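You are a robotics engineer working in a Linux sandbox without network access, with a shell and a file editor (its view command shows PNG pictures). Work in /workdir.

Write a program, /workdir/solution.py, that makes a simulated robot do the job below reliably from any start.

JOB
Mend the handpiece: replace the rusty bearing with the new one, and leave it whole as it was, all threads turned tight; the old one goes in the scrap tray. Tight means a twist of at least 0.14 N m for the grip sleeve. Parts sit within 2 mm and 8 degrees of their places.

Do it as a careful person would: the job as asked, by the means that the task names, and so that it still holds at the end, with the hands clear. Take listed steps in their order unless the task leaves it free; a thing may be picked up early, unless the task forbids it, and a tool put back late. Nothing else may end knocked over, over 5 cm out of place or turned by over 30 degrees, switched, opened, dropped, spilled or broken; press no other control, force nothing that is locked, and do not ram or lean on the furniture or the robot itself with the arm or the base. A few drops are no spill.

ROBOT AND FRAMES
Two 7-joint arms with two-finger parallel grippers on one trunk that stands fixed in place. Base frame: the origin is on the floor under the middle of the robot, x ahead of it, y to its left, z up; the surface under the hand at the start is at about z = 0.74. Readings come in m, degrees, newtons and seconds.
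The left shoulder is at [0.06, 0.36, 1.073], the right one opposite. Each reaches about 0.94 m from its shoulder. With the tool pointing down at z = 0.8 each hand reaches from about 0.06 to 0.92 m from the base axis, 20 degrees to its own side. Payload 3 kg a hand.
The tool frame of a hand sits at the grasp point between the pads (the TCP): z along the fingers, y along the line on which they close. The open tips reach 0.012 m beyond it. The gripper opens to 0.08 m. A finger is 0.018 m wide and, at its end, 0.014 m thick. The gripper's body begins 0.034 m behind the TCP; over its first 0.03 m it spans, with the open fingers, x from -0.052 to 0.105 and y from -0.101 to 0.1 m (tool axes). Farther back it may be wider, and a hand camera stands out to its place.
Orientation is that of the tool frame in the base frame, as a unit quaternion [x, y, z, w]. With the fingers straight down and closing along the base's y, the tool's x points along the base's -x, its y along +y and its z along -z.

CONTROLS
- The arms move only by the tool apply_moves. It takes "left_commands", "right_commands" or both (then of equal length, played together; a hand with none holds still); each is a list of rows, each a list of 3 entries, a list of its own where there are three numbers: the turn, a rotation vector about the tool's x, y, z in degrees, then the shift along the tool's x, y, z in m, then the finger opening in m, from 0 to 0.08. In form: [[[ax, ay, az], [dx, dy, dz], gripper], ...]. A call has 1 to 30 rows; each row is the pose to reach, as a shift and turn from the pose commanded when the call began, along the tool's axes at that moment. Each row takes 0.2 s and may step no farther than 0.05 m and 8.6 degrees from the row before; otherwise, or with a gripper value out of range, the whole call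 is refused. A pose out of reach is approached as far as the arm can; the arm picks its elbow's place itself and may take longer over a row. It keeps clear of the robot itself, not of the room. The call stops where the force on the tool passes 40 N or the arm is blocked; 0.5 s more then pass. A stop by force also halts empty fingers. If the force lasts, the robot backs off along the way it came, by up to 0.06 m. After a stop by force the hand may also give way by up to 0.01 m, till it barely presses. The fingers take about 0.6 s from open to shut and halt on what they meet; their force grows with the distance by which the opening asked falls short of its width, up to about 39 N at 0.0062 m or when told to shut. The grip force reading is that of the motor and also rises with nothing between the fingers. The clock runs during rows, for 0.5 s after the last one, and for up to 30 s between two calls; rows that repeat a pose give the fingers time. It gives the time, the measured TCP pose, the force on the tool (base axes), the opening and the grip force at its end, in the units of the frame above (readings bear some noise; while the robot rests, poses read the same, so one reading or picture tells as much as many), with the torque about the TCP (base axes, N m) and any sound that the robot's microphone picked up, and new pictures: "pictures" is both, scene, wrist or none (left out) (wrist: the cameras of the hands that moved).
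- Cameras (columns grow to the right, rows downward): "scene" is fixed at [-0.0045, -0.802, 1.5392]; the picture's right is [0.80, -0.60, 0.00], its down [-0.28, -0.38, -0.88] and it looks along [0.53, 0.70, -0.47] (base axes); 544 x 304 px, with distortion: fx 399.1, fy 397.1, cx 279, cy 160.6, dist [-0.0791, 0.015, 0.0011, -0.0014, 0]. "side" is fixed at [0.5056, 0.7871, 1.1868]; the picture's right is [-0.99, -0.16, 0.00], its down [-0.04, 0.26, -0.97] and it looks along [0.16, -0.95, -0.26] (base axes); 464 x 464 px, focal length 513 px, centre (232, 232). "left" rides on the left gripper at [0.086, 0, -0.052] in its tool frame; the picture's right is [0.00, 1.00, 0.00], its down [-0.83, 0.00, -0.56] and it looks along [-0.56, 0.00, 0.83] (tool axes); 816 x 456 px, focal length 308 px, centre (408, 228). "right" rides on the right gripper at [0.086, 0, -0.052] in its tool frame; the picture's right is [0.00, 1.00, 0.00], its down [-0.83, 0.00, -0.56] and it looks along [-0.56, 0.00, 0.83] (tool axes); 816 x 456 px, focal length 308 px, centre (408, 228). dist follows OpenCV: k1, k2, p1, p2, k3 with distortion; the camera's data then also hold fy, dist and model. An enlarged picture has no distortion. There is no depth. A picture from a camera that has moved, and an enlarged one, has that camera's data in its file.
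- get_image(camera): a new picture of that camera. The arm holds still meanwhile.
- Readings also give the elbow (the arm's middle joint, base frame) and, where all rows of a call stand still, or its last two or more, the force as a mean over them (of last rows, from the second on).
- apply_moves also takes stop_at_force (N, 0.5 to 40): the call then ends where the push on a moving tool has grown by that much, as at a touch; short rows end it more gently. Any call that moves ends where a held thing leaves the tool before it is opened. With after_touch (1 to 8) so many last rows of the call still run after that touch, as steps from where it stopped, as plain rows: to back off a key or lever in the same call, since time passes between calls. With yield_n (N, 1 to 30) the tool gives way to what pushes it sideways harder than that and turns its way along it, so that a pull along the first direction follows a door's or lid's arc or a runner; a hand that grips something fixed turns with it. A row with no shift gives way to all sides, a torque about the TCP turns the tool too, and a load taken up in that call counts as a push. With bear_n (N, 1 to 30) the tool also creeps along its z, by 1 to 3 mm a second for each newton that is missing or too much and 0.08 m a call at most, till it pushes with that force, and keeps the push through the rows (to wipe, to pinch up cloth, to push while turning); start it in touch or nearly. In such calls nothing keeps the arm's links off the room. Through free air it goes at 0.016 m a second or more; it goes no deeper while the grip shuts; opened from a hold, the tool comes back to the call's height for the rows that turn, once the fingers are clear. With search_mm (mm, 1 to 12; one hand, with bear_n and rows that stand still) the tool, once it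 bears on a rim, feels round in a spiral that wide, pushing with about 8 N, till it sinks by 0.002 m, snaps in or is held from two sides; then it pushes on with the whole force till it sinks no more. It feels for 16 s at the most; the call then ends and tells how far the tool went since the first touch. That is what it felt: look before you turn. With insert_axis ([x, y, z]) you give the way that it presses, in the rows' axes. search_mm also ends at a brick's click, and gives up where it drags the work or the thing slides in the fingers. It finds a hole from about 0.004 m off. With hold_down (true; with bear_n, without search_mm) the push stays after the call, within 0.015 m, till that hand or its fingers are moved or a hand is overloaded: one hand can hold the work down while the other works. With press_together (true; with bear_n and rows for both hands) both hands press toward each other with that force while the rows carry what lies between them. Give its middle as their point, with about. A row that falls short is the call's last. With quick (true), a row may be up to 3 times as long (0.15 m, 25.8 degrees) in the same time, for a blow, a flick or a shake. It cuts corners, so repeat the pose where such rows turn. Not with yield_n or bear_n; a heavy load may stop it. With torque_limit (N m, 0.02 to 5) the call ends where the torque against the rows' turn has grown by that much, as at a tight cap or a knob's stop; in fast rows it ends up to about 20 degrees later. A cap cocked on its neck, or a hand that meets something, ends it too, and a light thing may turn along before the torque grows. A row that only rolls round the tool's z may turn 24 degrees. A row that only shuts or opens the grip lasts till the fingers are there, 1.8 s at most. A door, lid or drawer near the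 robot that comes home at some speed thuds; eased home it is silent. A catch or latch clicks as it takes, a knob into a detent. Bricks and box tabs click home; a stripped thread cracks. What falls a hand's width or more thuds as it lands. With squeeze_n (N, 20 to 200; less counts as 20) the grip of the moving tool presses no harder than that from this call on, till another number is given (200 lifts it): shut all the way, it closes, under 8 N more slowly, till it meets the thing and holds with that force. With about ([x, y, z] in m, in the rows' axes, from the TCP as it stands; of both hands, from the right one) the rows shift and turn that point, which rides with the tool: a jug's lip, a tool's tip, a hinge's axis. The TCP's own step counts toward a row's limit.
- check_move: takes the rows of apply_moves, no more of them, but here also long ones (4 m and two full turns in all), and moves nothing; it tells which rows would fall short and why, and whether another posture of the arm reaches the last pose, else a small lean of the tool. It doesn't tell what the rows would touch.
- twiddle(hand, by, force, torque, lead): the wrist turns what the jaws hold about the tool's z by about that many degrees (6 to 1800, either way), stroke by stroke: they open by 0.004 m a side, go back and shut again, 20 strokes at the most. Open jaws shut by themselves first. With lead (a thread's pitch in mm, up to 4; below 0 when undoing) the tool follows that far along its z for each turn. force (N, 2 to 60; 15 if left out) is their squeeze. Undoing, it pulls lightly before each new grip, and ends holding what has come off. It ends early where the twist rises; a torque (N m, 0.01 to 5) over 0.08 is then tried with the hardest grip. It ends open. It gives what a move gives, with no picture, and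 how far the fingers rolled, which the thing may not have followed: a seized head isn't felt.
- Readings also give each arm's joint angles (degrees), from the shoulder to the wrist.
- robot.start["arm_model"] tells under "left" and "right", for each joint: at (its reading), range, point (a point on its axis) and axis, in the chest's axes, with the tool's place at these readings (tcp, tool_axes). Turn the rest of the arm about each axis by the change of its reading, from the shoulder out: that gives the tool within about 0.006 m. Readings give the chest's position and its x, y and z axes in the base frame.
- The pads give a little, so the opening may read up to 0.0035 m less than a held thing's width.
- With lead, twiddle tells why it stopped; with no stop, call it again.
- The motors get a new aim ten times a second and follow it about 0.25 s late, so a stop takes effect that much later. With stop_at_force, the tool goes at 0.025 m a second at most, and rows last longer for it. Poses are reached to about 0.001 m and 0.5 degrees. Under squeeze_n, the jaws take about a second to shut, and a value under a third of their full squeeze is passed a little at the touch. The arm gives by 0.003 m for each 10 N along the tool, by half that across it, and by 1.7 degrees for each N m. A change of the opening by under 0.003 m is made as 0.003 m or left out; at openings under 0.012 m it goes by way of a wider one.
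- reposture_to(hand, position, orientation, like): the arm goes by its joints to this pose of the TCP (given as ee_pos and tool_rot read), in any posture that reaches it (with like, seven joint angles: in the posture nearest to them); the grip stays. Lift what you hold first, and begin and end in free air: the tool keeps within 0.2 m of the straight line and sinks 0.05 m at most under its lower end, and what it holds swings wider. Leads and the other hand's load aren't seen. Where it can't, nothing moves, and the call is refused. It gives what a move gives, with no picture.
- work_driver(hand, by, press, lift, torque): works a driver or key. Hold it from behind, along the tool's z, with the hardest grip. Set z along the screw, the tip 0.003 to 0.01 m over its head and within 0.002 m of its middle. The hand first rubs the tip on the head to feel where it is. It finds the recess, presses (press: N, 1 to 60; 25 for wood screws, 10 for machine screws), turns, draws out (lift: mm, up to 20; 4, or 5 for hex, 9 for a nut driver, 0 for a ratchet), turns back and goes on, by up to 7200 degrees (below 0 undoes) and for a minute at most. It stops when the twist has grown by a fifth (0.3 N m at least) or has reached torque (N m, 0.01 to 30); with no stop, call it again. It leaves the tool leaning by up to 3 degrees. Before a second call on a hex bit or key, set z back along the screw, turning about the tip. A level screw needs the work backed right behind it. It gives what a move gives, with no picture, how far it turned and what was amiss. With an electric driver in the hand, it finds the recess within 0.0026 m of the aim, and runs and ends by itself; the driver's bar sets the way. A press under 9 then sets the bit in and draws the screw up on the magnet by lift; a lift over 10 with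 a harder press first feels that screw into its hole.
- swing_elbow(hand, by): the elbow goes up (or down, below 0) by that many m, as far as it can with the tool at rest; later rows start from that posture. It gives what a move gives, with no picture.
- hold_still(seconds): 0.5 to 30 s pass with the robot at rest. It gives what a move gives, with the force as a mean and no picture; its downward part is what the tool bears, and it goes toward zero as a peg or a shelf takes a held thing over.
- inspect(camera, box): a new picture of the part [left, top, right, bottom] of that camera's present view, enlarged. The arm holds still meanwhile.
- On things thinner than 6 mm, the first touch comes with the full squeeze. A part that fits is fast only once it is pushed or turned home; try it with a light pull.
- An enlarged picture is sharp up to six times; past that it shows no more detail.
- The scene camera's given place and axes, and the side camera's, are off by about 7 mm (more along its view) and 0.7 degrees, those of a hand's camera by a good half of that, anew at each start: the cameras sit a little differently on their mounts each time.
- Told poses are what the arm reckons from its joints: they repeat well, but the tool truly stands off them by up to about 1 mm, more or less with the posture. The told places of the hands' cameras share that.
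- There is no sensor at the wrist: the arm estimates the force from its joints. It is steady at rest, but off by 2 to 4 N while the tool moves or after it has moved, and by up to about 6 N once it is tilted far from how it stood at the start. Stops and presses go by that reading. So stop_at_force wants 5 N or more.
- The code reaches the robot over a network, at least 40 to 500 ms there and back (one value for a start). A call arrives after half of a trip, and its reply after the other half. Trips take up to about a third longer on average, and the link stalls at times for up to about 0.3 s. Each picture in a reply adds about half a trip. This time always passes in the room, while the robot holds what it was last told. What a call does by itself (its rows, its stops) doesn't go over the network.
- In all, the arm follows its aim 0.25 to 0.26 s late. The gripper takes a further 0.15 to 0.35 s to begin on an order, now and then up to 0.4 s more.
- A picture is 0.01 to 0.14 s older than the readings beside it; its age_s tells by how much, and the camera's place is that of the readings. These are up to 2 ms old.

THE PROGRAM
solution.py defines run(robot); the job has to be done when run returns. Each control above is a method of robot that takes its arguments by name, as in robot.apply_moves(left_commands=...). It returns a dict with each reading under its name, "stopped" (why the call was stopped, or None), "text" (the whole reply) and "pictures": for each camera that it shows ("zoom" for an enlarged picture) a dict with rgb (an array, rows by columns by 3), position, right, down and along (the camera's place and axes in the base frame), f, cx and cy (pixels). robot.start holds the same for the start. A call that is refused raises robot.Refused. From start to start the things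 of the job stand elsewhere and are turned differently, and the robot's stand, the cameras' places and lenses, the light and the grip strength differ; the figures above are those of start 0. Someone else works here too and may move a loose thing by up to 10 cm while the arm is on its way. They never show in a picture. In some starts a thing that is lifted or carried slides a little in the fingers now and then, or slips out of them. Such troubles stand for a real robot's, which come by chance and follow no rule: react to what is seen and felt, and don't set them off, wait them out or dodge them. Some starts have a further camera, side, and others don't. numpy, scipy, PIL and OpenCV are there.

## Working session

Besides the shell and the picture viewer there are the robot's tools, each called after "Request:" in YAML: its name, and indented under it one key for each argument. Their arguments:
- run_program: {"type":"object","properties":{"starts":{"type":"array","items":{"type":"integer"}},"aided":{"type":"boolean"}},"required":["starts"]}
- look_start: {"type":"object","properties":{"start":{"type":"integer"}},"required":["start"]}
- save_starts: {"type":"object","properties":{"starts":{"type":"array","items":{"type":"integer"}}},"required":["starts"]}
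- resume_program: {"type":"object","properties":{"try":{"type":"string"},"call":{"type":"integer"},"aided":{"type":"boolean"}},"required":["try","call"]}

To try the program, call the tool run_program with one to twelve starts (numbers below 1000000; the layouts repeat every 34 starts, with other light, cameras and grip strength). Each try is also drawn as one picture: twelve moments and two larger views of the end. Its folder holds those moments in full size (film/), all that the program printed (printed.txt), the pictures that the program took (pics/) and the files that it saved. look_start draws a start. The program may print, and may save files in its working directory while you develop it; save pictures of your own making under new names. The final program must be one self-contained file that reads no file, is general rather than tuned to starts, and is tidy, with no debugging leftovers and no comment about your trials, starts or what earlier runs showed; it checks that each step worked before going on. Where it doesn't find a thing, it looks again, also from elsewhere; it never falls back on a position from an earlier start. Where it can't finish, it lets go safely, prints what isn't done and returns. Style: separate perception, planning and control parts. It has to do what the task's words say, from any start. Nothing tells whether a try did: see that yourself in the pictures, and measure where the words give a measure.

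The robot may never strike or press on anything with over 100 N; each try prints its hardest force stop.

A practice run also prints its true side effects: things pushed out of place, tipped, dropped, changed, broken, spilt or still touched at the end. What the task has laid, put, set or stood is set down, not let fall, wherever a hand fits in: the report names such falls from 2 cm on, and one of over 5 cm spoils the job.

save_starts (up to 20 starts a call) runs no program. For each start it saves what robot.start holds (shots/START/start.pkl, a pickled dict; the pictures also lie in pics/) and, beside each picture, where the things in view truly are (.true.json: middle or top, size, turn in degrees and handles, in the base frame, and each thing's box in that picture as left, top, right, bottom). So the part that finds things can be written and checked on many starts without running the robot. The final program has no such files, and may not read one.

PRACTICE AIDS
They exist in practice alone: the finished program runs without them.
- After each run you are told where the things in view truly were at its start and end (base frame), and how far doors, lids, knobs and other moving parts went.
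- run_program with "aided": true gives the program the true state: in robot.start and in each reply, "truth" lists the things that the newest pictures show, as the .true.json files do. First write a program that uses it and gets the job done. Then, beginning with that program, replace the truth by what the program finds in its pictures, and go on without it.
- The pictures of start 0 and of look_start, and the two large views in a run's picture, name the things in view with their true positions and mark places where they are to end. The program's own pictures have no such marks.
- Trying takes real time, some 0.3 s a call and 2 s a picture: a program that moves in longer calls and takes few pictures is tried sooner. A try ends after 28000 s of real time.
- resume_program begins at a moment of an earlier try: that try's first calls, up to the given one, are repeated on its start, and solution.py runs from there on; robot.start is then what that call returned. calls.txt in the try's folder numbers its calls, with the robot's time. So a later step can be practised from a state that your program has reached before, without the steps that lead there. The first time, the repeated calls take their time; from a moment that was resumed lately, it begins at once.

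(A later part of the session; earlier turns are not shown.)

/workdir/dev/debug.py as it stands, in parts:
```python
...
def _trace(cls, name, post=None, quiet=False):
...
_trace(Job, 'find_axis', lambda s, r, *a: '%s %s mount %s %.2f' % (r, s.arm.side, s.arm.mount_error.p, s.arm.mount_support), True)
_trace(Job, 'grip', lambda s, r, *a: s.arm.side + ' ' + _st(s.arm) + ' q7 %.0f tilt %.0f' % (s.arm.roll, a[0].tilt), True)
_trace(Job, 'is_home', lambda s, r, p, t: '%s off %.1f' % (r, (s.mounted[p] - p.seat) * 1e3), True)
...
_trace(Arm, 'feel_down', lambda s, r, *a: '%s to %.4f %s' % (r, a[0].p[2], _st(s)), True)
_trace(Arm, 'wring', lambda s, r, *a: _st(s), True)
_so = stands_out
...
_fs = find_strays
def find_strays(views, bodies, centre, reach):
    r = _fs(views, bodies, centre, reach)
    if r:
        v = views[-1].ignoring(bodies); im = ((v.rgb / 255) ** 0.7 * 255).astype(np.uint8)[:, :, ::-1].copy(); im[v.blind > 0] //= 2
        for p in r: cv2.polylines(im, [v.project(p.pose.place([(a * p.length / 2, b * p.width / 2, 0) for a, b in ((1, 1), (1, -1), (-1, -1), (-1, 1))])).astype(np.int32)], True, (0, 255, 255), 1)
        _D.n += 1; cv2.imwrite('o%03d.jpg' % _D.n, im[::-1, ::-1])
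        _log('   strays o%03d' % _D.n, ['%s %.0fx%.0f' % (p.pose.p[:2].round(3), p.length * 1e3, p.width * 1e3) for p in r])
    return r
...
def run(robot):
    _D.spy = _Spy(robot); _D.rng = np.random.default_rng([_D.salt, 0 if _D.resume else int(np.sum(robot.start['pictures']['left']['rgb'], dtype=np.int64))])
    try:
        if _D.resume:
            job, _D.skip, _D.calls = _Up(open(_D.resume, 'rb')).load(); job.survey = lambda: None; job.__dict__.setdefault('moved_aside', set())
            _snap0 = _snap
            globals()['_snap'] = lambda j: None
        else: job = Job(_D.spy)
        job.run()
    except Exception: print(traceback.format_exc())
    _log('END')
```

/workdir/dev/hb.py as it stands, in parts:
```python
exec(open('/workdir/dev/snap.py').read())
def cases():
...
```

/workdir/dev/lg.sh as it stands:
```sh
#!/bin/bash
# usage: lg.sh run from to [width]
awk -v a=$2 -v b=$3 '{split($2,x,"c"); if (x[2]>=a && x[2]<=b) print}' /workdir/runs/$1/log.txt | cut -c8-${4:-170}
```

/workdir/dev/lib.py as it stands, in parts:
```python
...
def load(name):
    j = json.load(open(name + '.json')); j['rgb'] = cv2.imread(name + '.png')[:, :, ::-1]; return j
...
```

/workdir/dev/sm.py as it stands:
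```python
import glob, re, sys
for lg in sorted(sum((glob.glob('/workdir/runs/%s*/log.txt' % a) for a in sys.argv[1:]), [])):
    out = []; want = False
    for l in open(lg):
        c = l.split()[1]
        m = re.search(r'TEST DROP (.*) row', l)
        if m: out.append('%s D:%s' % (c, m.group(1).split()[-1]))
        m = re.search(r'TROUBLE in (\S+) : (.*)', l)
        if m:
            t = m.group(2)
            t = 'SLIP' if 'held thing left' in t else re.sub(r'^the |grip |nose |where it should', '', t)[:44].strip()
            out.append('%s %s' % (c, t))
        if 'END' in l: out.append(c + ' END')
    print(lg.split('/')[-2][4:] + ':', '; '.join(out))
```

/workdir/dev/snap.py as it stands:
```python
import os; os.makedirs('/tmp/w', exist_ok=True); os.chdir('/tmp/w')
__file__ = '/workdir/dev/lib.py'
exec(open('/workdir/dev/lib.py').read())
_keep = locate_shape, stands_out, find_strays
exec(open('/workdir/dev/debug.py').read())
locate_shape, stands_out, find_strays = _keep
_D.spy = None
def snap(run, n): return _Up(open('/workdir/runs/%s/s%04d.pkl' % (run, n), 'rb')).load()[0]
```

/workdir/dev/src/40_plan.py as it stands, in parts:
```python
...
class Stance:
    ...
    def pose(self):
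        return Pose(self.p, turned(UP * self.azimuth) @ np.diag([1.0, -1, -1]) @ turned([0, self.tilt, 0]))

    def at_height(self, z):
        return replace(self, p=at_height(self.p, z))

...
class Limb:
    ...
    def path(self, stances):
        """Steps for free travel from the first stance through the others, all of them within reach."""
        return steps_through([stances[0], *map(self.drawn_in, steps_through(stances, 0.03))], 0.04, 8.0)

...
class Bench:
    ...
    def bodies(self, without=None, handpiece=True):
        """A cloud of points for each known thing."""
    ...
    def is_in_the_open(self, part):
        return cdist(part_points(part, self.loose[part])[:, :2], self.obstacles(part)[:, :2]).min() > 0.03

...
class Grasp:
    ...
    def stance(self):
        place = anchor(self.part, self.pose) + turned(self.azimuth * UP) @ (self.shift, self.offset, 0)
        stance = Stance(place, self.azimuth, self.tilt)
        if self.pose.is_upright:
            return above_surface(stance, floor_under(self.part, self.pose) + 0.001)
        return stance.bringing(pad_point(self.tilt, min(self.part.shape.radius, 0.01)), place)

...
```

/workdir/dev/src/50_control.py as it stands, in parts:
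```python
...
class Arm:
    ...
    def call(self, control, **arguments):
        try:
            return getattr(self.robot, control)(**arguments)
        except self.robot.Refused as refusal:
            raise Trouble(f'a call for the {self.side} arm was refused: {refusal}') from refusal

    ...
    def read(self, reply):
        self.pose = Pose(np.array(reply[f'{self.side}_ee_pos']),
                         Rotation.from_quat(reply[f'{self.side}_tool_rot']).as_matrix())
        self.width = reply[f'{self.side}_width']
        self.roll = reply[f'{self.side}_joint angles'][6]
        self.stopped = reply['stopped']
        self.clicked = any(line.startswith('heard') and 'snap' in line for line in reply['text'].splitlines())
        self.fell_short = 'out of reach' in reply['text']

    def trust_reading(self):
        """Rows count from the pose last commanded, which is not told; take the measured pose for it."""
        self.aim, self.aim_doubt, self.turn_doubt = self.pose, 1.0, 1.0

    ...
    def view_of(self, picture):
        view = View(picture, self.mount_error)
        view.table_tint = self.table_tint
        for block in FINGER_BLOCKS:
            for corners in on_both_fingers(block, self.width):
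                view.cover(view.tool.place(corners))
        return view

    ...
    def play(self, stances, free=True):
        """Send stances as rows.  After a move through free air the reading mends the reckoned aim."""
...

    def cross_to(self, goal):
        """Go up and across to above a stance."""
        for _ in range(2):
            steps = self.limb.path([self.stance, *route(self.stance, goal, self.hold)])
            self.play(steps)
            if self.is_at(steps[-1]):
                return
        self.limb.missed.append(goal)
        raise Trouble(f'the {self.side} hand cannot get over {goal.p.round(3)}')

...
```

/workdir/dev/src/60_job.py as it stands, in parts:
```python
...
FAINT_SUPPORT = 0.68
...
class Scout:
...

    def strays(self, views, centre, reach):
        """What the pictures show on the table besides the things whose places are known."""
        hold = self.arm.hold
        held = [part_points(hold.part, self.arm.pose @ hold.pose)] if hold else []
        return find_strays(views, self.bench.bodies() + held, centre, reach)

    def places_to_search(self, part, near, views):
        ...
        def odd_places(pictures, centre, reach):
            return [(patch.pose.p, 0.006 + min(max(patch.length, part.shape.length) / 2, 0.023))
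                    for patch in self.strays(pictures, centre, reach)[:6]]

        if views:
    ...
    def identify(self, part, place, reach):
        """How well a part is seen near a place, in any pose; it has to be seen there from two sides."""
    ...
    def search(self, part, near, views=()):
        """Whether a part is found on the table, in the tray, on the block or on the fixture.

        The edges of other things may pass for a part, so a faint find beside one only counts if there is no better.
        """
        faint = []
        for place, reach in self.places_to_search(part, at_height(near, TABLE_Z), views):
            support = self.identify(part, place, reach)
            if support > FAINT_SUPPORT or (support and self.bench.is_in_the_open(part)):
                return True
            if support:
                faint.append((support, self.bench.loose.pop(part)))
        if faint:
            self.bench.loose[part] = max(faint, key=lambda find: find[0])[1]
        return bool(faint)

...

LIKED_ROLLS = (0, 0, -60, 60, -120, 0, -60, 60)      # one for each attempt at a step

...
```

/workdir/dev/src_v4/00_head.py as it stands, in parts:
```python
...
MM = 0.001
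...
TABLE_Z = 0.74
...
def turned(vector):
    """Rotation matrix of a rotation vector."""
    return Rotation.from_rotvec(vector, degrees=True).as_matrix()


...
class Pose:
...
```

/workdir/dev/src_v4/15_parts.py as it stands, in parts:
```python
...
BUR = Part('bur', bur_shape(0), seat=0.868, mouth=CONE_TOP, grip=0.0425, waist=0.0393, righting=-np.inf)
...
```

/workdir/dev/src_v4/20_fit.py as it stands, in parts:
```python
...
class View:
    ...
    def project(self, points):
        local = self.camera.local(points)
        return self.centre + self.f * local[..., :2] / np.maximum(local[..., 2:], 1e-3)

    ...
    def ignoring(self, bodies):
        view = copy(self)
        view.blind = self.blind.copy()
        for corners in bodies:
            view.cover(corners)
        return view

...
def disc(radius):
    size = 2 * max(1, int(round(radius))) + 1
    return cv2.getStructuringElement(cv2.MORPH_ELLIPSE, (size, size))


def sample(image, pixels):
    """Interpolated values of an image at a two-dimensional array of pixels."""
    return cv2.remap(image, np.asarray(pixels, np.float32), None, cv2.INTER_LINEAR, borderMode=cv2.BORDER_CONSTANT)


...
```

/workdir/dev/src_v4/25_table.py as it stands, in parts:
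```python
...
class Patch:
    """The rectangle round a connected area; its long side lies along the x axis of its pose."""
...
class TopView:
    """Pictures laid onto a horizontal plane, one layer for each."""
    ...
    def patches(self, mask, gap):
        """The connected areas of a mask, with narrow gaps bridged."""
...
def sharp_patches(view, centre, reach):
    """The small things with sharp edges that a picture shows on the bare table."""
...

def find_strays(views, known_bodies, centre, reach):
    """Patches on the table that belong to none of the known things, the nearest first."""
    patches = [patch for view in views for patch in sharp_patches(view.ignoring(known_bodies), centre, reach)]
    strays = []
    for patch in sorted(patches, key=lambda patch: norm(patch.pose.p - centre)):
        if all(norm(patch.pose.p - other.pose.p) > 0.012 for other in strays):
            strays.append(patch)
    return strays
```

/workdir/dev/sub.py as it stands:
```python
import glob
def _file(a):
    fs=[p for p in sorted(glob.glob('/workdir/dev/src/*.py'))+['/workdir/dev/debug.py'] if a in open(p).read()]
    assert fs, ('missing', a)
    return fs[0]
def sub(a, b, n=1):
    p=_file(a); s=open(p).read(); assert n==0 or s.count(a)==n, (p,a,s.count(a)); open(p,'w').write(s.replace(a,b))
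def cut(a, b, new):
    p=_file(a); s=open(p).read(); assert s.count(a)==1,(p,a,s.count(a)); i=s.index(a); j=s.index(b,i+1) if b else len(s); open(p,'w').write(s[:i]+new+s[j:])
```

```bash
cd /workdir; python3 dev/sm.py 054 | cut -c1-420
```

```text
start103: c145 D:bearing; c314 D:spacer; c510 D:cone; c592 D:cone; c666 D:bur; c860 bur is nowhere to be seen; c863 END
start104: c43 D:bur; c350 D:bearing; c532 D:spacer; c601 D:spring; c635 D:spring; c898 left hand was stopped: stopped in row 2 (lef; c959 cone does not go home; c1034 left hand cannot get to [0.596 0.123 0.814]; c1112 END
start105: c118 D:sleeve; c192 spring cannot be made out in the fingers; c199 spring cannot be made out in the fingers; c270 D:bearing; c413 D:spring; c444 D:spring; c461 left hand cannot get to [0.566 0.175 0.814]; c638 D:cone; c661 D:cone; c768 END
start106: c194 D:spacer; c446 D:spring; c509 left hand cannot get over [0.736 0.035 0.965; c591 left hand cannot get over [0.744 0.052 0.965; c668 left hand cannot get over [0.744 0.052 0.965; c743 left hand cannot get over [0.744 0.052 0.965; c820 left hand cannot get over [0.744 0.052 0.965; c858 right hand cannot get over [0.704 0.024 0.96; c878 right hand cannot get over [0.601 0.16  0.96; c881 END
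start107: c195 D:spacer; c266 D:bearing; c291 D:bearing; c604 END
start108: c232 D:bearing; c578 END
start109: c148 D:bearing; c245 D:bearing; c568 END
start110: c47 D:bur; c100 D:cone; c344 D:sleeve; c469 D:bearing; c805 left hand cannot get to [0.648 0.233 0.814]; c870 END
start111: c46 D:bur; c75 D:cone; c303 cone is nowhere to be seen; c306 END
start112: c43 D:bur; c89 D:cone; c195 SLIP; c239 D:bearing; c385 D:bearing; c415 front bearing does not rest; c468 D:sleeve; c555 D:sleeve; c727 left hand cannot get to [0.713 0.322 0.814]; c819 END
start113: c44 D:bur; c325 D:cone; c351 D:sleeve; c508 D:bearing; c849 D:cone; c1023 END
start114: c114 D:sleeve; c146 D:bearing; c195 D:spacer; c489 D:bearing; c572 spacer cannot be got at; c643 left hand was stopped: stopped in row 2 (lef; c668 fingers did not close on the spacer; c692 left hand cannot get to [0.576 0.016 0.757]; c945 left hand was stopped: stopped in row 10 (le; c1121 D:bearing; c1365 D:cone; c1438 D:bur; c1512 left hand cannot get to [0.624 0.203 0.814]; c1599 rusty bearing cannot be
```

```bash
cd /workdir && for s in 109 110 112; do grep -h "TEST DROP rusty\|SLIP" -A14 runs/054_start$s/log.txt | grep "DROP\|identify rusty bearing 0.[1-9]\|> scrap\|lay_in\|> fit" | cut -c8-120 | head -5; echo; done; for x in "104 1020 1034" "105 447 461" "110 790 805" "112 712 727"; do set -- $x; echo "== $1"; dev/lg.sh 054_start$1 $2 $3 190 | grep -v "fit o" | tail -7; done
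```

```text
c245   TEST DROP rusty bearing row 9/12 [ 0.6519 -0.049   0.9514]
c259      identify rusty bearing 0.7960782518314674 at [ 0.6519 -0.0489  0.74  ]
c259 > scrap rusty bearing
c259 > fit new bearing

c469   TEST DROP rusty bearing row 9/12 [0.6513 0.0827 0.9512]
c483      identify rusty bearing 0.80933395917085 at [0.6515 0.0831 0.74  ]
c483 > scrap rusty bearing
c483 > fit new bearing

c239   TEST DROP rusty bearing row 10/10 [ 0.7404 -0.1186  0.9469]
c253      identify rusty bearing 0.8405266768258071 at [ 0.7404 -0.118   0.74  ]
c253 > scrap rusty bearing
c253 > fit new bearing

== 104
c1028  > pick_up bur
c1029     choose_grasp bur az -29 tilt 48 p [0.5958 0.1227 0.7549] skew 0 shift 0 off 0 hold -39 left room 79.6
c1033     ! ['left hand out of reach, approached as far as the arm can: row 3 (row 3: joint 6 at its end (1 is at the shoulder); short by 0.01 m and 0.0 degrees)']
c1034     ! ['left hand out of reach, approached as far as the arm can: row 3 (row 3: joint 6 at its end (1 is at the shoulder); short by 0.005 m and 0.0 degrees)']
c1034   TROUBLE in pick_up : the left hand cannot get to [0.596 0.123 0.814]
c1034 > recover bur
c1034  > release 
== 105
c456  > pick_up spring
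c457     choose_grasp spring az -32 tilt 48 p [0.5664 0.1754 0.7547] skew 0 shift 0 off 0 hold -42 left room 33.4
c460     ! ['left hand out of reach, approached as far as the arm can: row 3 (row 3: joint 6, 7 at its end (1 is at the shoulder); short by 0.021 m and 0.0 degrees']
c461     ! ['left hand out of reach, approached as far as the arm can: row 4 (row 4: joint 6, 7 at its end (1 is at the shoulder); short by 0.006 m and 1.0 degrees']
c461   TROUBLE in pick_up : the left hand cannot get to [0.566 0.175 0.814]
c461 > recover spring
c461  > release 
== 110
c799  > pick_up bur
c800     choose_grasp bur az -17 tilt 48 p [0.6477 0.2333 0.7549] skew 0 shift 0 off 0 hold -39 left room 26.8
c804     ! ['left hand out of reach, approached as far as the arm can: row 4 (row 4: joint 6 at its end (1 is at the shoulder); short by 0.022 m and 0.0 degrees)']
c805     ! ['left hand out of reach, approached as far as the arm can: row 3 (row 3: joint 6 at its end (1 is at the shoulder); short by 0.005 m and 0.0 degrees)']
c805   TROUBLE in pick_up : the left hand cannot get to [0.648 0.233 0.814]
c805 > recover bur
c805  > release 
== 112
c721  > pick_up bur
c722     choose_grasp bur az -3 tilt 48 p [0.7132 0.3217 0.7549] skew 0 shift 0 off 0 hold -39 left room 76.9
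c726     ! ['left hand out of reach, approached as far as the arm can: row 6 (row 6: joint 6 at its end (1 is at the shoulder); short by 0.02 m and 0.0 degrees)']
c727     ! ['left hand out of reach, approached as far as the arm can: row 3 (row 3: joint 6 at its end (1 is at the shoulder); short by 0.005 m and 0.0 degrees)']
c727   TROUBLE in pick_up : the left hand cannot get to [0.713 0.322 0.814]
c727 > recover bur
c727  > release 
```

```bash
cd /workdir && dev/lg.sh 054_start103 640 863 170 | grep -v "sup 0.0\|sup 0.[123]\|identify bur 0.0 at \[ *0.6[0-9]* *-\?0.[01]" | head -50; ls runs/054_start103/s*.pkl | tail -3
```

```text
c641      ! ['heard: snap']
c641     feel_down  True to 0.8726 p [ 0.6605 -0.0696  0.8774] lag 10.8 w 0.0216
c645      fit o129 nose cone sup 0.96 seen 1.00 at [ 0.6593 -0.0694  0.8634] lean 0.4 err [-0.6  0.7 -0.1] tilt 0
c645    is_home nose cone True off 0.1
c645 > fit bur
c645  > pick_up bur
c646     choose_grasp bur az 185 tilt 0 p [ 0.5818 -0.2718  0.7873] skew 0 shift 0 off 0 hold -4 right room 15.3
c651     stance_aside bur az 125 tilt 0 p [ 0.5818 -0.2718  0.8173]
c655      fit o130 bur sup 0.74 seen 1.00 at [ 0.5797 -0.2687  0.7451] lean 4.4 err [0.  0.9 0.4] tilt 6
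c659      fit o131 bur sup 0.71 seen 1.00 at [ 0.5788 -0.2688  0.7451] lean 5.8 err [-0.4  0.5  0.4] tilt 6
c659      lean by planes [ 3.5    -3.8567 57.0628] cross 0.83 6
c661     grip  right p [ 0.5818 -0.272   0.7878] lag 0.4 w 0.0049 q7 0 tilt 0
c663       fit o132 bur sup 0.91 seen 0.73 at [ 0.5798 -0.2708  0.7698] lean 3.2 err [0.1 1.4 0.2] tilt 4
c664       fit o133 bur sup 0.93 seen 0.73 at [ 0.5798 -0.2707  0.7699] lean 3.2 err [0.1 1.5 0.2] tilt 4
c664     check_hold  foot [ 2.3  0.1 42.7] tilt -3.1 w 0.0049
c666    ! ['heard: thud']
c666  TEST DROP bur row 5/13 [ 0.5815 -0.2716  0.9602]
c667 > recover bur
c667  > release 
c670  > find bur
c673   > search bur
c677      identify bur 0.0 at [ 0.5815 -0.2716  0.74  ]
c677    > look_around 
c689       strays o135 ['[ 0.482 -0.21 ] 74x5']
c692      identify bur 0.0 at [ 0.4825 -0.2101  0.74  ]
c695      identify bur 0.0 at [ 0.5902 -0.2713  0.76  ]
c698      identify bur 0.0 at [ 0.563  -0.2713  0.76  ]
c701      identify bur 0.0 at [ 0.5902 -0.2953  0.76  ]
c704      identify bur 0.0 at [ 0.5902 -0.2473  0.76  ]
c707      identify bur 0.0 at [ 0.563  -0.2953  0.76  ]
c710      identify bur 0.0 at [ 0.563  -0.2473  0.76  ]
c789      identify bur 0.0 at [0.7166 0.1083 0.744 ]
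c798    > look_around 
c810    > look_around 
c823       strays o136 ['[ 0.465 -0.666] 8x7', '[ 0.395 -0.666] 8x7', '[ 0.309 -0.667] 10x8', '[ 0.291 -0.666] 8x5', '[ 0.274 -0.667] 9x8']
c827      identify bur 0.0 at [ 0.4654 -0.6656  0.74  ]
c830      identify bur 0.0 at [ 0.3949 -0.6656  0.74  ]
c833      identify bur 0.0 at [ 0.3088 -0.6668  0.74  ]
c836      identify bur 0.0 at [ 0.2908 -0.666   0.74  ]
c839      identify bur 0.0 at [ 0.2735 -0.6668  0.74  ]
c839    > look_around 
c860   TROUBLE in find : the bur is nowhere to be seen
c860 > release 
c863 END
runs/054_start103/s0593.pkl
runs/054_start103/s0645.pkl
runs/054_start103/s0667.pkl
```

```bash
cd /workdir && dev/lg.sh 054_start106 446 515 200 | grep -v "sup 0.0\|sup 0.[123]" | head -50
```

```text
c446    ! ['heard: thud']
c446  TEST DROP spring row 6/15 [0.5545 0.1749 0.9471]
c447 > recover spring
c447  > release 
c450  > find spring
c450   > search spring
c452       strays o076 ['[0.628 0.182] 12x10']
c455        fit o077 spring sup 0.50 seen 1.00 at [0.6272 0.1886 0.746 ] lean 90.1 err [ 1.4  0.8 -0. ] tilt 90
c455        fit o078 spring sup 0.43 seen 1.00 at [0.6264 0.1827 0.74  ] lean 0.0 err [ 1.4 -0.3 -1.1] tilt 90
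c455        stands_out 0.83
c458        fit o079 spring sup 0.55 seen 1.00 at [0.627  0.1872 0.7459] lean 89.3 err [ 1.2 -0.6 -0. ] tilt 90
c459        fit o080 spring sup 0.61 seen 1.00 at [0.624  0.177  0.7459] lean 89.2 err [ 0.3 -1.3 -0. ] tilt 90
c459        fit o081 spring sup 0.42 seen 1.00 at [0.6257 0.1814 0.74  ] lean 0.0 err [ 0.7 -1.6 -1.1] tilt 90
c459      identify spring 0.49965797260272965 at [0.6276 0.1824 0.74  ]
c462      identify spring 0.0 at [0.5544 0.1752 0.74  ]
c462    > look_around 
c474       strays o084 ['[0.623 0.183] 10x8', '[0.401 0.012] 74x5', '[ 0.854 -0.145] 64x7']
c477        fit o085 spring sup 0.52 seen 1.00 at [0.6309 0.1816 0.746 ] lean 90.7 err [ 1.4  0.5 -0.1] tilt 90
c477        fit o086 spring sup 0.42 seen 1.00 at [0.6275 0.1837 0.74  ] lean 0.0 err [ 2.5  0.7 -1.1] tilt 90
c477        stands_out 0.75
c481        fit o088 spring sup 0.61 seen 1.00 at [0.624  0.177  0.7459] lean 89.2 err [ 0.3 -1.3 -0. ] tilt 90
c481        fit o089 spring sup 0.44 seen 1.00 at [0.6263 0.183  0.74  ] lean 0.0 err [ 1.3 -0.  -1.1] tilt 90
c481        stands_out 0.84
c481      identify spring 0.5186774838743575 at [0.6233 0.1832 0.74  ]
c484      identify spring 0.0 at [0.4014 0.0117 0.74  ]
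c489      identify spring 0.0 at [ 0.8542 -0.1451  0.74  ]
c492        fit o096 spring sup 0.42 seen 1.00 at [0.7541 0.1186 0.752 ] lean 90.2 err [124.2 -64.4   5.9] tilt 90
c492      identify spring 0.0 at [0.7564 0.1136 0.746 ]
c495        fit o098 spring sup 0.49 seen 1.00 at [0.7752 0.0796 0.7519] lean 89.5 err [ 149.9 -108.2    6. ] tilt 90
c495        stands_out 0.02
c495      identify spring 0.0 at [0.7564 0.0843 0.746 ]
c500      identify spring 0.0 at [0.7791 0.1136 0.746 ]
c501       ! ['left hand out of reach, approached as far as the arm can: row 14 (row 14: joint 1 at its end (1 is at the shoulder); short by 0.004 m and 3.0 degrees)']
c502       ! ['left hand out of reach, approached as far as the arm can: row 2 (row 2: joint 1 at its end (1 is at the shoulder); short by 0.003 m and 2.0 degrees)']
c504        fit o102 spring sup 0.46 seen 1.00 at [0.7662 0.0518 0.7519] lean 89.7 err [ 146.1 -131.2    6. ] tilt 90
c504        stands_out 0.10
c504      identify spring 0.0 at [0.7564 0.055  0.746 ]
c507      identify spring 0.0 at [0.7708 0.0892 0.778 ]
c508       ! ['left hand out of reach, approached as far as the arm can: row 10 (row 10: joint 1 at its end (1 is at the shoulder); short by 0.006 m and 6.0 degrees)']
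c509       ! ['left hand out of reach, approached as far as the arm can: row 2 (row 2: joint 1 at its end (1 is at the shoulder); short by 0.006 m and 6.0 degrees)']
c509     TROUBLE in identify : the left hand cannot get over [0.736 0.035 0.965]
c509 > recover spring
c509  > release 
c510  > find spring
c510   > search spring
c512       strays o106 ['[0.631 0.183] 10x5']
c515        fit o107 spring sup 0.53 seen 1.00 at [0.625  0.1775 0.746 ] lean 90.7 err [ 0.9 -0.7 -0.1] tilt 90
c515        stands_out 0.86
```

```bash
cd /workdir && ls runs/054_start103/pics | tail -110 | head -14; sed -n 672,692p runs/054_start103/calls.txt | cut -c1-100
```

```text
748_zoom.json
748_zoom.png
751_zoom.json
751_zoom.png
754_zoom.json
754_zoom.png
757_zoom.json
757_zoom.png
760_zoom.json
760_zoom.png
763_zoom.json
763_zoom.png
766_zoom.json
766_zoom.png
672 1305.5 s get_image
673 1305.9 s inspect
674 1307.6 s apply_moves
675 1307.8 s get_image
676 1309.4 s apply_moves
677 1309.6 s inspect
678 1313.1 s apply_moves
679 1314.4 s apply_moves
680 1314.7 s get_image
681 1318.2 s apply_moves
682 1319.5 s apply_moves
683 1319.8 s get_image
684 1323.5 s apply_moves
685 1324.9 s apply_moves
686 1325.1 s get_image
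687 1328.6 s apply_moves
688 1330.0 s apply_moves
689 1330.3 s get_image
690 1336.3 s apply_moves
691 1337.7 s apply_moves
692 1338.0 s inspect
```

```bash
cd /workdir && ls runs/054_start103/pics | grep "^6[78]" | grep png | tr '\n' ' '; python3 - <<'E'
import cv2,glob,numpy as np
fs=[sorted(glob.glob('/workdir/runs/054_start103/pics/%d_*.png'%n))[0] for n in (675,680,683,686)]
ims=[cv2.imread(f)[::-1,::-1] for f in fs]
cv2.imwrite('/workdir/v/a.jpg',np.vstack([np.hstack(ims[:2]),np.hstack(ims[2:])]))
E
```

```text
672_zoom.png 674_zoom.png Traceback (most recent call last):
  File "<stdin>", line 2, in <module>
IndexError: list index out of range
```

```bash
cd /workdir && ls runs/054_start103/pics | grep png | awk -F_ '$1>620 && $1<700' | tr '\n' ' '; tail -3 runs/054_start103/calls.txt; grep -c get_image runs/054_start103/calls.txt; awk '$1>=666 && $1<=676' runs/054_start103/calls.txt
```

```text
621_zoom.png 622_right.png 632_zoom.png 633_zoom.png 637_right.png 641_zoom.png 645_zoom.png 653_right.png 656_zoom.png 659_zoom.png 663_right.png 666_zoom.png 672_zoom.png 674_zoom.png 861 1613.8 s apply_moves
862 1618.6 s apply_moves
863 1620.0 s apply_moves
48
666 1298.1 s apply_moves
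667 1300.0 s apply_moves
668 1301.0 s apply_moves
669 1302.9 s apply_moves
670 1303.9 s apply_moves
671 1305.2 s apply_moves
672 1305.5 s get_image
673 1305.9 s inspect
674 1307.6 s apply_moves
675 1307.8 s get_image
676 1309.4 s apply_moves
```

```bash
cd /workdir && python3 - <<'E'
import json,glob,os
fs=sorted(glob.glob('runs/054_start103/pics/*_right.json'),key=lambda f:int(os.path.basename(f).split('_')[0]))
for f in fs[-26:]:
    j=json.load(open(f)); print(os.path.basename(f),[round(x,3) for x in j['position']],end=' | ')
print(len(glob.glob('runs/054_start103/pics/*.png')))
E
```

```text
589_right.json [0.683, -0.131, 1.173] | 592_right.json [0.72, -0.015, 1.173] | 604_right.json [0.489, 0.029, 0.912] | 622_right.json [0.744, -0.257, 0.847] | 637_right.json [0.583, -0.224, 0.867] | 653_right.json [0.637, -0.291, 1.018] | 663_right.json [0.629, -0.304, 0.866] | 705_right.json [0.496, -0.278, 0.867] | 727_right.json [0.494, -0.276, 1.017] | 730_right.json [0.496, -0.278, 1.018] | 736_right.json [0.567, -0.185, 1.171] | 739_right.json [0.497, -0.285, 1.173] | 742_right.json [0.596, -0.356, 1.173] | 745_right.json [0.667, -0.257, 1.172] | 859_right.json [0.532, 0.138, 1.173] | 862_right.json [0.52, 0.017, 1.173] | 865_right.json [0.64, 0.005, 1.173] | 868_right.json [0.653, 0.126, 1.173] | 872_right.json [0.647, -0.183, 1.173] | 876_right.json [0.574, -0.282, 1.173] | 879_right.json [0.672, -0.354, 1.173] | 882_right.json [0.745, -0.256, 1.173] | 901_right.json [0.41, 0.002, 1.172] | 904_right.json [0.39, -0.119, 1.173] | 907_right.json [0.511, -0.138, 1.172] | 910_right.json [0.53, -0.018, 1.172] | 203
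```

```bash
cd /workdir && python3 - <<'E'
import cv2,glob,numpy as np
ims=[cv2.imread('/workdir/runs/054_start103/pics/%d_right.png'%n)[::-1,::-1] for n in (730,736,739,745)]
cv2.imwrite('/workdir/v/a.jpg',np.vstack([np.hstack(ims[:2]),np.hstack(ims[2:])]))
E
```

```text
(no output)
```

View /workdir/v/a.jpg

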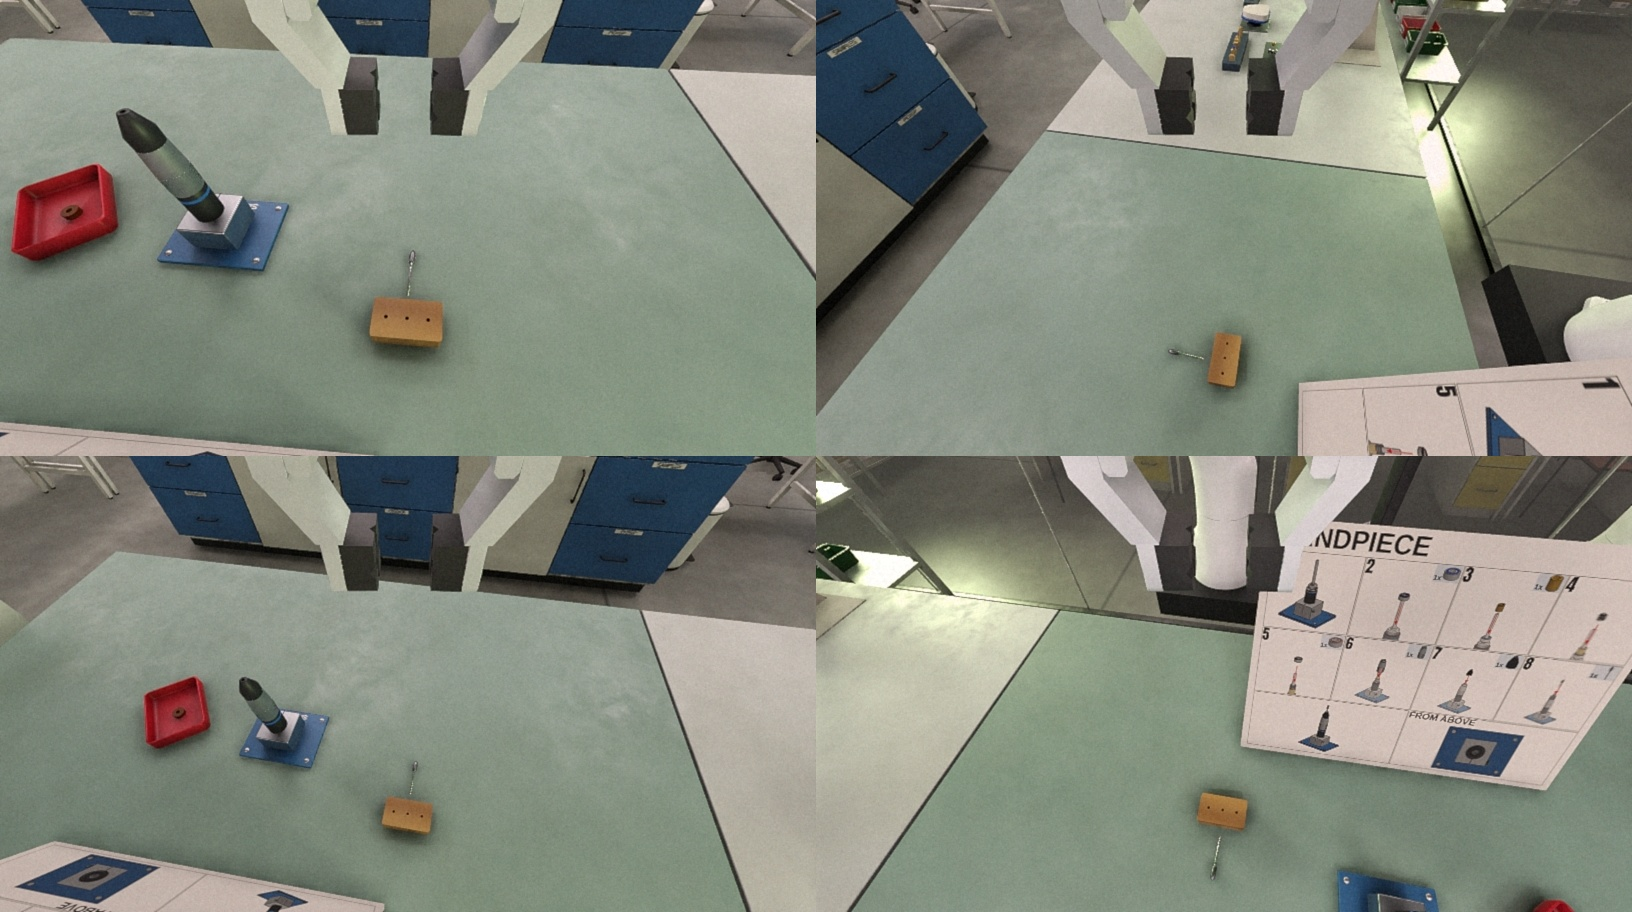

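```bash
cd /workdir && grep -n "def ignoring" -A16 dev/src/20_fit.py && cat > /tmp/t7.py <<'E'
exec(open('/workdir/dev/snap.py').read())
job=snap('054_start103',667); arm=job.arm; b=job.bench; b.loose.pop(BUR,None)
rows=[]
for n in (730,736,739,745):
    pic=load('/workdir/runs/054_start103/pics/%d_right'%n); pic['f']=pic.get('f') or pic.get('focal')
    v=arm.view_of(pic).ignoring(b.bodies())
    top=TopView([v],np.array([.62,-.27,.74]),0.07,1.5*MM,TABLE_Z+0.003)
    op=cv2.erode(top.shown[0].astype(np.uint8),top.disc(0.004))>0
    edges=(cv2.morphologyEx(top.tints[0],cv2.MORPH_GRADIENT,top.disc(top.cell))>(0.15,0.2,0.35)).any(2)
    ne=cv2.dilate((edges&op).astype(np.uint8),top.disc(0.003))>0
    print(n,[(p.pose.p[:2].round(3),round(p.length*1e3),round(p.width*1e3,1),round(p.table_around,2)) for p in top.patches(ne&op&~top.table,3*MM)])
    rows.append(np.hstack([m.astype(np.uint8)*255 for m in (op,edges,~top.table,ne&op&~top.table)]))
cv2.imwrite('/workdir/v/a.jpg',cv2.resize(np.vstack(rows),None,fx=2,fy=2,interpolation=0))
E
python3 /tmp/t7.py
```

```text
39:    def ignoring(self, bodies):
40-        view = copy(self)
41-        view.blind = self.blind.copy()
42-        for corners in bodies:
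43-            view.cover(corners)
44-        return view
45-
46-    def shows(self, pixels, border=3):
47-        height, width = self.blind.shape
48-        u, v = np.moveaxis(np.rint(pixels).astype(int), -1, 0)
49-        inside = (u >= border) & (u < width - border) & (v >= border) & (v < height - border)
50-        return inside & (self.blind[v.clip(0, height - 1), u.clip(0, width - 1)] == 0)
51-
52-    def redrawn(self, image, point, per_mm):
53-        """The view with another image in it, shrunk to so many pixels a mm at a point."""
54-        scale = min(1.0, per_mm / (self.pixels_per_metre(point) * MM))
55-        view = copy(self)
730 [(array([ 0.641, -0.27 ]), 4, 3.6, 0.98)]
736 []
739 []
745 []
```

View /workdir/v/a.jpg

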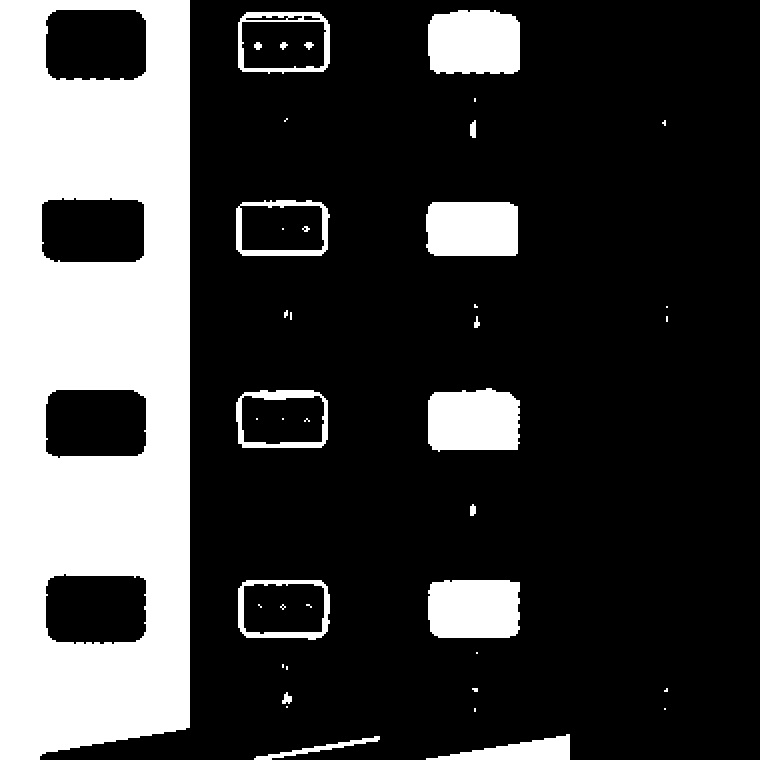

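```bash
cd /workdir && sed -n 1,38p dev/src/20_fit.py && cat > /tmp/t8.py <<'E'
exec(open('/workdir/dev/snap.py').read())
def faint_marks(view, centre, reach):
    light = np.log(view.rgb.mean(2) + 6.0)
    detail = ndimage.gaussian_filter(light, 0.8) - ndimage.gaussian_filter(light, 2.5)
    top = TopView([view], centre, reach, 2 * MM)
    table = cv2.morphologyEx(top.table.astype(np.uint8), cv2.MORPH_CLOSE, top.disc(0.008))
    bare = cv2.erode(table * top.shown[0], top.disc(0.012)) > 0
    marks = bare * sample(ndimage.gaussian_filter(detail ** 2, 3).astype(np.float32), view.project(top.points))
    marks = marks / np.median(marks[bare])
    peaks = (marks == ndimage.maximum_filter(marks, 25)) & (marks > 3)
    return sorted(zip(marks[peaks].round(1).tolist(), top.points[peaks][:, :2].round(3).tolist()), reverse=True)
job=snap('054_start103',667); arm=job.arm; b=job.bench; b.loose.pop(BUR,None)
for n in (730,736,739,742,745,872,876):
    pic=load('/workdir/runs/054_start103/pics/%d_right'%n); pic['f']=pic.get('f') or pic.get('focal')
    v=arm.view_of(pic).ignoring(b.bodies())
    print(n,faint_marks(v,np.array([.58,-.27,.74]),0.15 if n==730 else 0.35)[:5])
E
python3 /tmp/t8.py
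```

```text
# ======================================================================================
# Perception: fitting shapes to the edges in a picture
# ======================================================================================

class View:
    """A picture, the pose of its camera, and the outlines of what stands in front of the scene."""

    def __init__(self, picture, mount_error=Pose(np.zeros(3))):
        self.rgb = np.asarray(picture['rgb'], np.float32)
        axes = np.column_stack([picture['right'], picture['down'], picture['along']])
        self.told = Pose(np.asarray(picture['position'], float), Rotation.from_matrix(axes).as_matrix())
        self.camera = self.told @ mount_error
        self.tool = self.told @ CAMERA_MOUNT.inverse()
        self.table_tint = np.zeros(3)
        self.f = float(picture['f'])
        self.centre = np.array([picture['cx'], picture['cy']], float) - 0.5
        self.blind = np.zeros(self.rgb.shape[:2], np.uint8)

    def project(self, points):
        local = self.camera.local(points)
        return self.centre + self.f * local[..., :2] / np.maximum(local[..., 2:], 1e-3)

    def on_level(self, pixels, z):
        """Where the rays through the pixels meet a horizontal plane."""
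        slopes = (np.asarray(pixels, float) - self.centre) / self.f
        rays = np.concatenate([slopes, np.ones_like(slopes[..., :1])], -1) @ self.camera.R.T
        return self.camera.p + rays * (z - self.camera.p[2]) / np.minimum(rays[..., 2:], -1e-3)

    def pixels_per_metre(self, point):
        return self.f / max(self.camera.local(point)[2], 0.02)

    def cover(self, corners):
        """Mark the outline of a convex body as hiding what lies behind it."""
        hull = cv2.convexHull(np.clip(self.project(corners), -9999, 9999).astype(np.int32))
        cv2.fillConvexPoly(self.blind, hull, 1)

730 [(173.8000030517578, [0.648, -0.27]), (7.0, [0.546, -0.258]), (4.699999809265137, [0.606, -0.126]), (3.200000047683716, [0.704, -0.198]), (3.200000047683716, [0.598, -0.192])]
736 [(352.1000061035156, [0.644, -0.268]), (80.0999984741211, [0.248, -0.462]), (50.70000076293945, [0.248, -0.62]), (13.5, [0.544, -0.266]), (5.0, [0.492, -0.256])]
739 [(133.3000030517578, [0.642, -0.27]), (31.5, [0.756, 0.008]), (10.600000381469727, [0.722, -0.036]), (9.0, [0.546, -0.292]), (8.899999618530273, [0.612, 0.074])]
742 [(381.20001220703125, [0.646, -0.27]), (198.3000030517578, [0.614, -0.272]), (32.900001525878906, [0.72, 0.058]), (29.899999618530273, [0.262, -0.352]), (29.600000381469727, [0.492, -0.048])]
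745 [(517.0999755859375, [0.646, -0.268]), (338.70001220703125, [0.248, -0.6]), (295.5, [0.252, -0.556]), (273.1000061035156, [0.262, -0.342]), (263.79998779296875, [0.264, -0.29])]
872 [(3508.89990234375, [0.234, -0.6]), (2401.89990234375, [0.234, -0.518]), (665.5, [0.644, -0.268]), (236.89999389648438, [0.61, -0.268]), (113.69999694824219, [0.26, -0.392])]
876 [(289.1000061035156, [0.642, -0.27]), (10.0, [0.728, 0.024]), (7.5, [0.614, 0.072]), (7.199999809265137, [0.604, -0.044]), (6.599999904632568, [0.604, -0.076])]
```

```bash
cd /workdir && cat > /tmp/e2.py <<'E'
exec(open('/workdir/dev/sub.py').read())
sub('''def find_strays(views, known_bodies, centre, reach):
    """Patches on the table that belong to none of the known things, the nearest first."""
    patches = [patch for view in views for patch in sharp_patches(view.ignoring(known_bodies), centre, reach)]
''', '''def faint_patches(view, centre, reach):
    """The places on the bare table with far more fine detail than the picture's grain.  A thin grey part shows so."""
    top = TopView([view], centre, reach, 2 * MM)
    table = cv2.morphologyEx(top.table.astype(np.uint8), cv2.MORPH_CLOSE, top.disc(0.008))
    bare = cv2.erode(table * top.shown[0], top.disc(0.012)) > 0
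    if not bare.any():
        return []
    light = np.log(view.rgb.mean(2) + 6)
    ripple = ndimage.gaussian_filter(light, 0.8) - ndimage.gaussian_filter(light, 2.5)
    detail = bare * sample(ndimage.gaussian_filter(ripple ** 2, 3), view.project(top.points))
    peaks = (detail == ndimage.maximum_filter(detail, 25)) & (detail > 40 * np.median(detail[bare]))
    return [Patch(Pose(place), 0.01, 0.01, 1.0) for place in top.points[peaks]]


def find_strays(views, known_bodies, centre, reach, finder):
    """Patches on the table that belong to none of the known things, the nearest first."""
    patches = [patch for view in views for patch in finder(view.ignoring(known_bodies), centre, reach)]
''')
sub('def strays(self, views, centre, reach):', 'def strays(self, views, centre, reach, finder=sharp_patches):')
sub('return find_strays(views, self.bench.bodies() + held, centre, reach)', 'return find_strays(views, self.bench.bodies() + held, centre, reach, finder)')
sub('''            return [(patch.pose.p, 0.006 + min(max(patch.length, part.shape.length) / 2, 0.023))
                    for patch in self.strays(pictures, centre, reach)[:6]]
''', '''            for finder, most in ((sharp_patches, 6), (faint_patches, 3)):
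                for patch in self.strays(pictures, centre, reach, finder)[:most]:
                    yield patch.pose.p, 0.006 + min(max(patch.length, part.shape.length) / 2, 0.023)
''')
sub('''def find_strays(views, bodies, centre, reach):
    r = _fs(views, bodies, centre, reach)''', '''def find_strays(views, bodies, centre, reach, finder):
    r = _fs(views, bodies, centre, reach, finder)''')
E
python3 /tmp/e2.py && cat > /workdir/solution.py <<'E'
import numpy as np
def run(robot):
    s=robot.start
    for k in ('left_joint angles','left_elbow','left_ee_pos','left_tool_rot'): print(k,s[k])
    r=robot.reposture_to(hand='left',position=list(s['left_ee_pos']),orientation=list(s['left_tool_rot']),like=[0,-15,0,125,0,70,s['left_joint angles'][6]])
    print(r['text'][:900])
E
grep -h "out of reach" runs/04[4]_*/log.txt runs/054_*/log.txt runs/037_*/log.txt | grep -v check: | sed 's/.*: joint \([0-9, ]*\) at its end.*/\1/' | cut -c1-40 | sort | uniq -c | sort -rn | head
```

```text
     16 6
     16 1
      2 6, 7
```

Request:
resume_program:
  try: "054_start106"
  call: 509

```text
start 106: the program ran to its end; ended at 1056 s after 1 calls; force stops 0; side effects: none; picture: runs/055_start106/film.png
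truly, at the start (base frame, m): bearing middle [0.803, -0.056, 0.743], turned -110.0 degrees; grip sleeve middle [0.79, 0.07, 0.842], turned -90.0 degrees; nose cone middle [0.79, 0.07, 0.877], turned -90.0 degrees; grinding bur middle [0.79, 0.07, 0.892], turned -90.0 degrees; scrap tray top [0.783, -0.15, 0.744], turned -164.0 degrees
truly, at the end (base frame, m): bearing middle [0.79, 0.07, 0.83], turned 150.0 degrees; brass spacer middle [0.79, 0.07, 0.839], turned 48.0 degrees; preload spring middle [0.625, 0.183, 0.746], turned -17.0 degrees; red bearing middle [0.583, 0.025, 0.743], turned -106.0 degrees; grip sleeve middle [0.658, 0.205, 0.767], turned -87.0 degrees; nose cone middle [0.628, 0.115, 0.753], turned -97.0 degrees; grinding bur middle [0.869, 0.27, 0.769], turned -150.0 degrees; rusty bearing middle [0.785, -0.15, 0.747], turned -171.0 degrees; scrap tray top [0.783, -0.15, 0.744], turned -164.0 degrees; scrap tray middle [0.783, -0.15, 0.751], turned -164.0 degrees; bur block middle [0.87, 0.27, 0.75], turned -90.0 degrees; leaflet middle [1.033, -0.066, 0.873], turned -80.0 degrees
left_joint angles [163.4, -77.9, -92.3, 66.5, -78.0, 92.5, 65.0]
left_elbow [0.3799, 0.3699, 1.1359]
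left_ee_pos [0.7464, 0.0614, 0.9645]
left_tool_rot [-0.132, 0.991, -0.001, 0.001]
time_s: 1055.8
left_ee_pos: [0.7463, 0.0615, 0.9642]
left_tool_rot: [-0.132, 0.991, -0.001, 0.001]
left_wrist_force: [1.2, 0.0, 1.1]
left_wrist_torque: [0.13, 0.0, -0.03]
left_width: 0.0231
left_grasp_force: 0.0
left_joint angles: [24.2, 42.7, -1.0, 71.0, 0.7, 66.2, 38.3]
left_elbow: [0.3109, 0.2491, 1.25]
right_ee_pos: [0.3508, -0.4498, 1.1999]
right_tool_rot: [0.15, 0.989, 0.001, -0.001]
right_wrist_force: [-0.3, 0.4, 1.8]
right_wrist_torque: [-0.07, -0.15, 0.01]
right_width: 0.0275
right_grasp_force: 0.2
right_joint angles: [0.3, -47.7, -11.8, 140.1, -8.6, 87.1, 10.1]
right_elbow: [-0.1189, -0.3781, 1.3447]
chest position: [0.0, 0.0002, 1.0729]
chest axes: [[1.0, 0.0001, 0.0], [-0.0001, 1.0, 0.0], [0.0, 0.0, 1.0]]
```

```bash
cd /workdir && cat > /tmp/e3.py <<'E'
exec(open('/workdir/dev/sub.py').read())
sub('''        self.roll = reply[f'{self.side}_joint angles'][6]
''', '''        _, _, self.elbow_turn, *_, self.roll = reply[f'{self.side}_joint angles']
''')
sub('''    def cross_to(self, goal):
        """Go up and across to above a stance."""
''', '''    def raise_elbow(self):
        """Go high up and bring the arm back to its first posture; the elbow creeps sideways as the hand is turned."""
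        self.play(self.limb.path([self.stance, self.stance.at_height(1.15)]))
        self.read(self.call('reposture_to', hand=self.side, position=self.pose.p.tolist(),
                            orientation=Rotation.from_matrix(self.pose.R).as_quat().tolist(),
                            like=[*self.robot.start[f'{self.side}_joint angles'][:6], self.roll]))
        self.trust_reading()

    def cross_to(self, goal):
        """Go up and across to above a stance."""
        if self.hold is None and abs(self.elbow_turn) > 45 and abs(self.stance.tilt) < 10:
            with suppress(Trouble):
                self.raise_elbow()
''')
sub('''            support = self.identify(part, place, reach)
            if support > FAINT_SUPPORT or (support and self.bench.is_in_the_open(part)):
                return True
            if support:
                faint.append((support, self.bench.loose.pop(part)))
''', '''            with suppress(Trouble):     # a place that the camera cannot be brought to is passed over
                support = self.identify(part, place, reach)
                if support > FAINT_SUPPORT or (support and self.bench.is_in_the_open(part)):
                    return True
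                if support:
                    faint.append((support, self.bench.loose.pop(part)))
''')
sub("LIKED_ROLLS = (0, 0, -60, 60, -120, 0, -60, 60) ", "LIKED_ROLLS = (0, 0, -60, 60, -120, 0, -60, 60, -120, 0) ")
sub("""' q7 %.0f tilt %.0f' % (s.arm.roll, a[0].tilt)""", """' q3 %.0f q7 %.0f tilt %.0f' % (s.arm.elbow_turn, s.arm.roll, a[0].tilt)""")
sub("_trace(Arm, 'wring'", "_trace(Arm, 'raise_elbow', lambda s, r: 'q3 %.0f' % s.elbow_turn); _trace(Arm, 'wring'")
sub("job.__dict__.setdefault('moved_aside', set())", "job.__dict__.setdefault('moved_aside', set()); [a.__dict__.setdefault('elbow_turn', 0) for a in job.arms]")
E
python3 /tmp/e3.py; python3 - <<'E'
import json,glob,os
for run in ('054_start113','054_start114'):
    last={}
    for f in sorted(glob.glob('/workdir/runs/%s/pics/*.json'%run),key=lambda f:int(os.path.basename(f).split('_')[0])):
        j=json.load(open(f))
        for t in (j.get('truth') or []) if isinstance(j,dict) else []:
            if 'centre' in t and ('block' in t['name'] or 'tray' in t['name']):
                c=[round(x,3) for x in t['centre']]
                if t['name'] not in last or max(abs(a-b) for a,b in zip(c,last[t['name']]))>0.003: print(run,os.path.basename(f),t['name'],c); last[t['name']]=c
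E
grep -n "stow_bur\|find_block\|nudge\|move_aside\|TEST DROP\|TROUBLE" runs/054_start113/log.txt | cut -c1-110
```

```text
24:  61.5 c43  > stow_bur 
26:  64.0 c44   TEST DROP bur row 6/9 [0.7804 0.1961 0.9638]
156: 528.8 c325   TEST DROP nose cone row 7/7 [0.6029 0.0709 0.9461]
179: 668.4 c351   TEST DROP grip sleeve row 8/18 [0.6946 0.0815 0.9656]
254: 946.1 c508  TEST DROP new bearing row 8/12 [ 0.6808 -0.0109  0.9474]
419:1557.0 c849   TEST DROP nose cone row 22/32 [0.5751 0.0701 0.9467]
```

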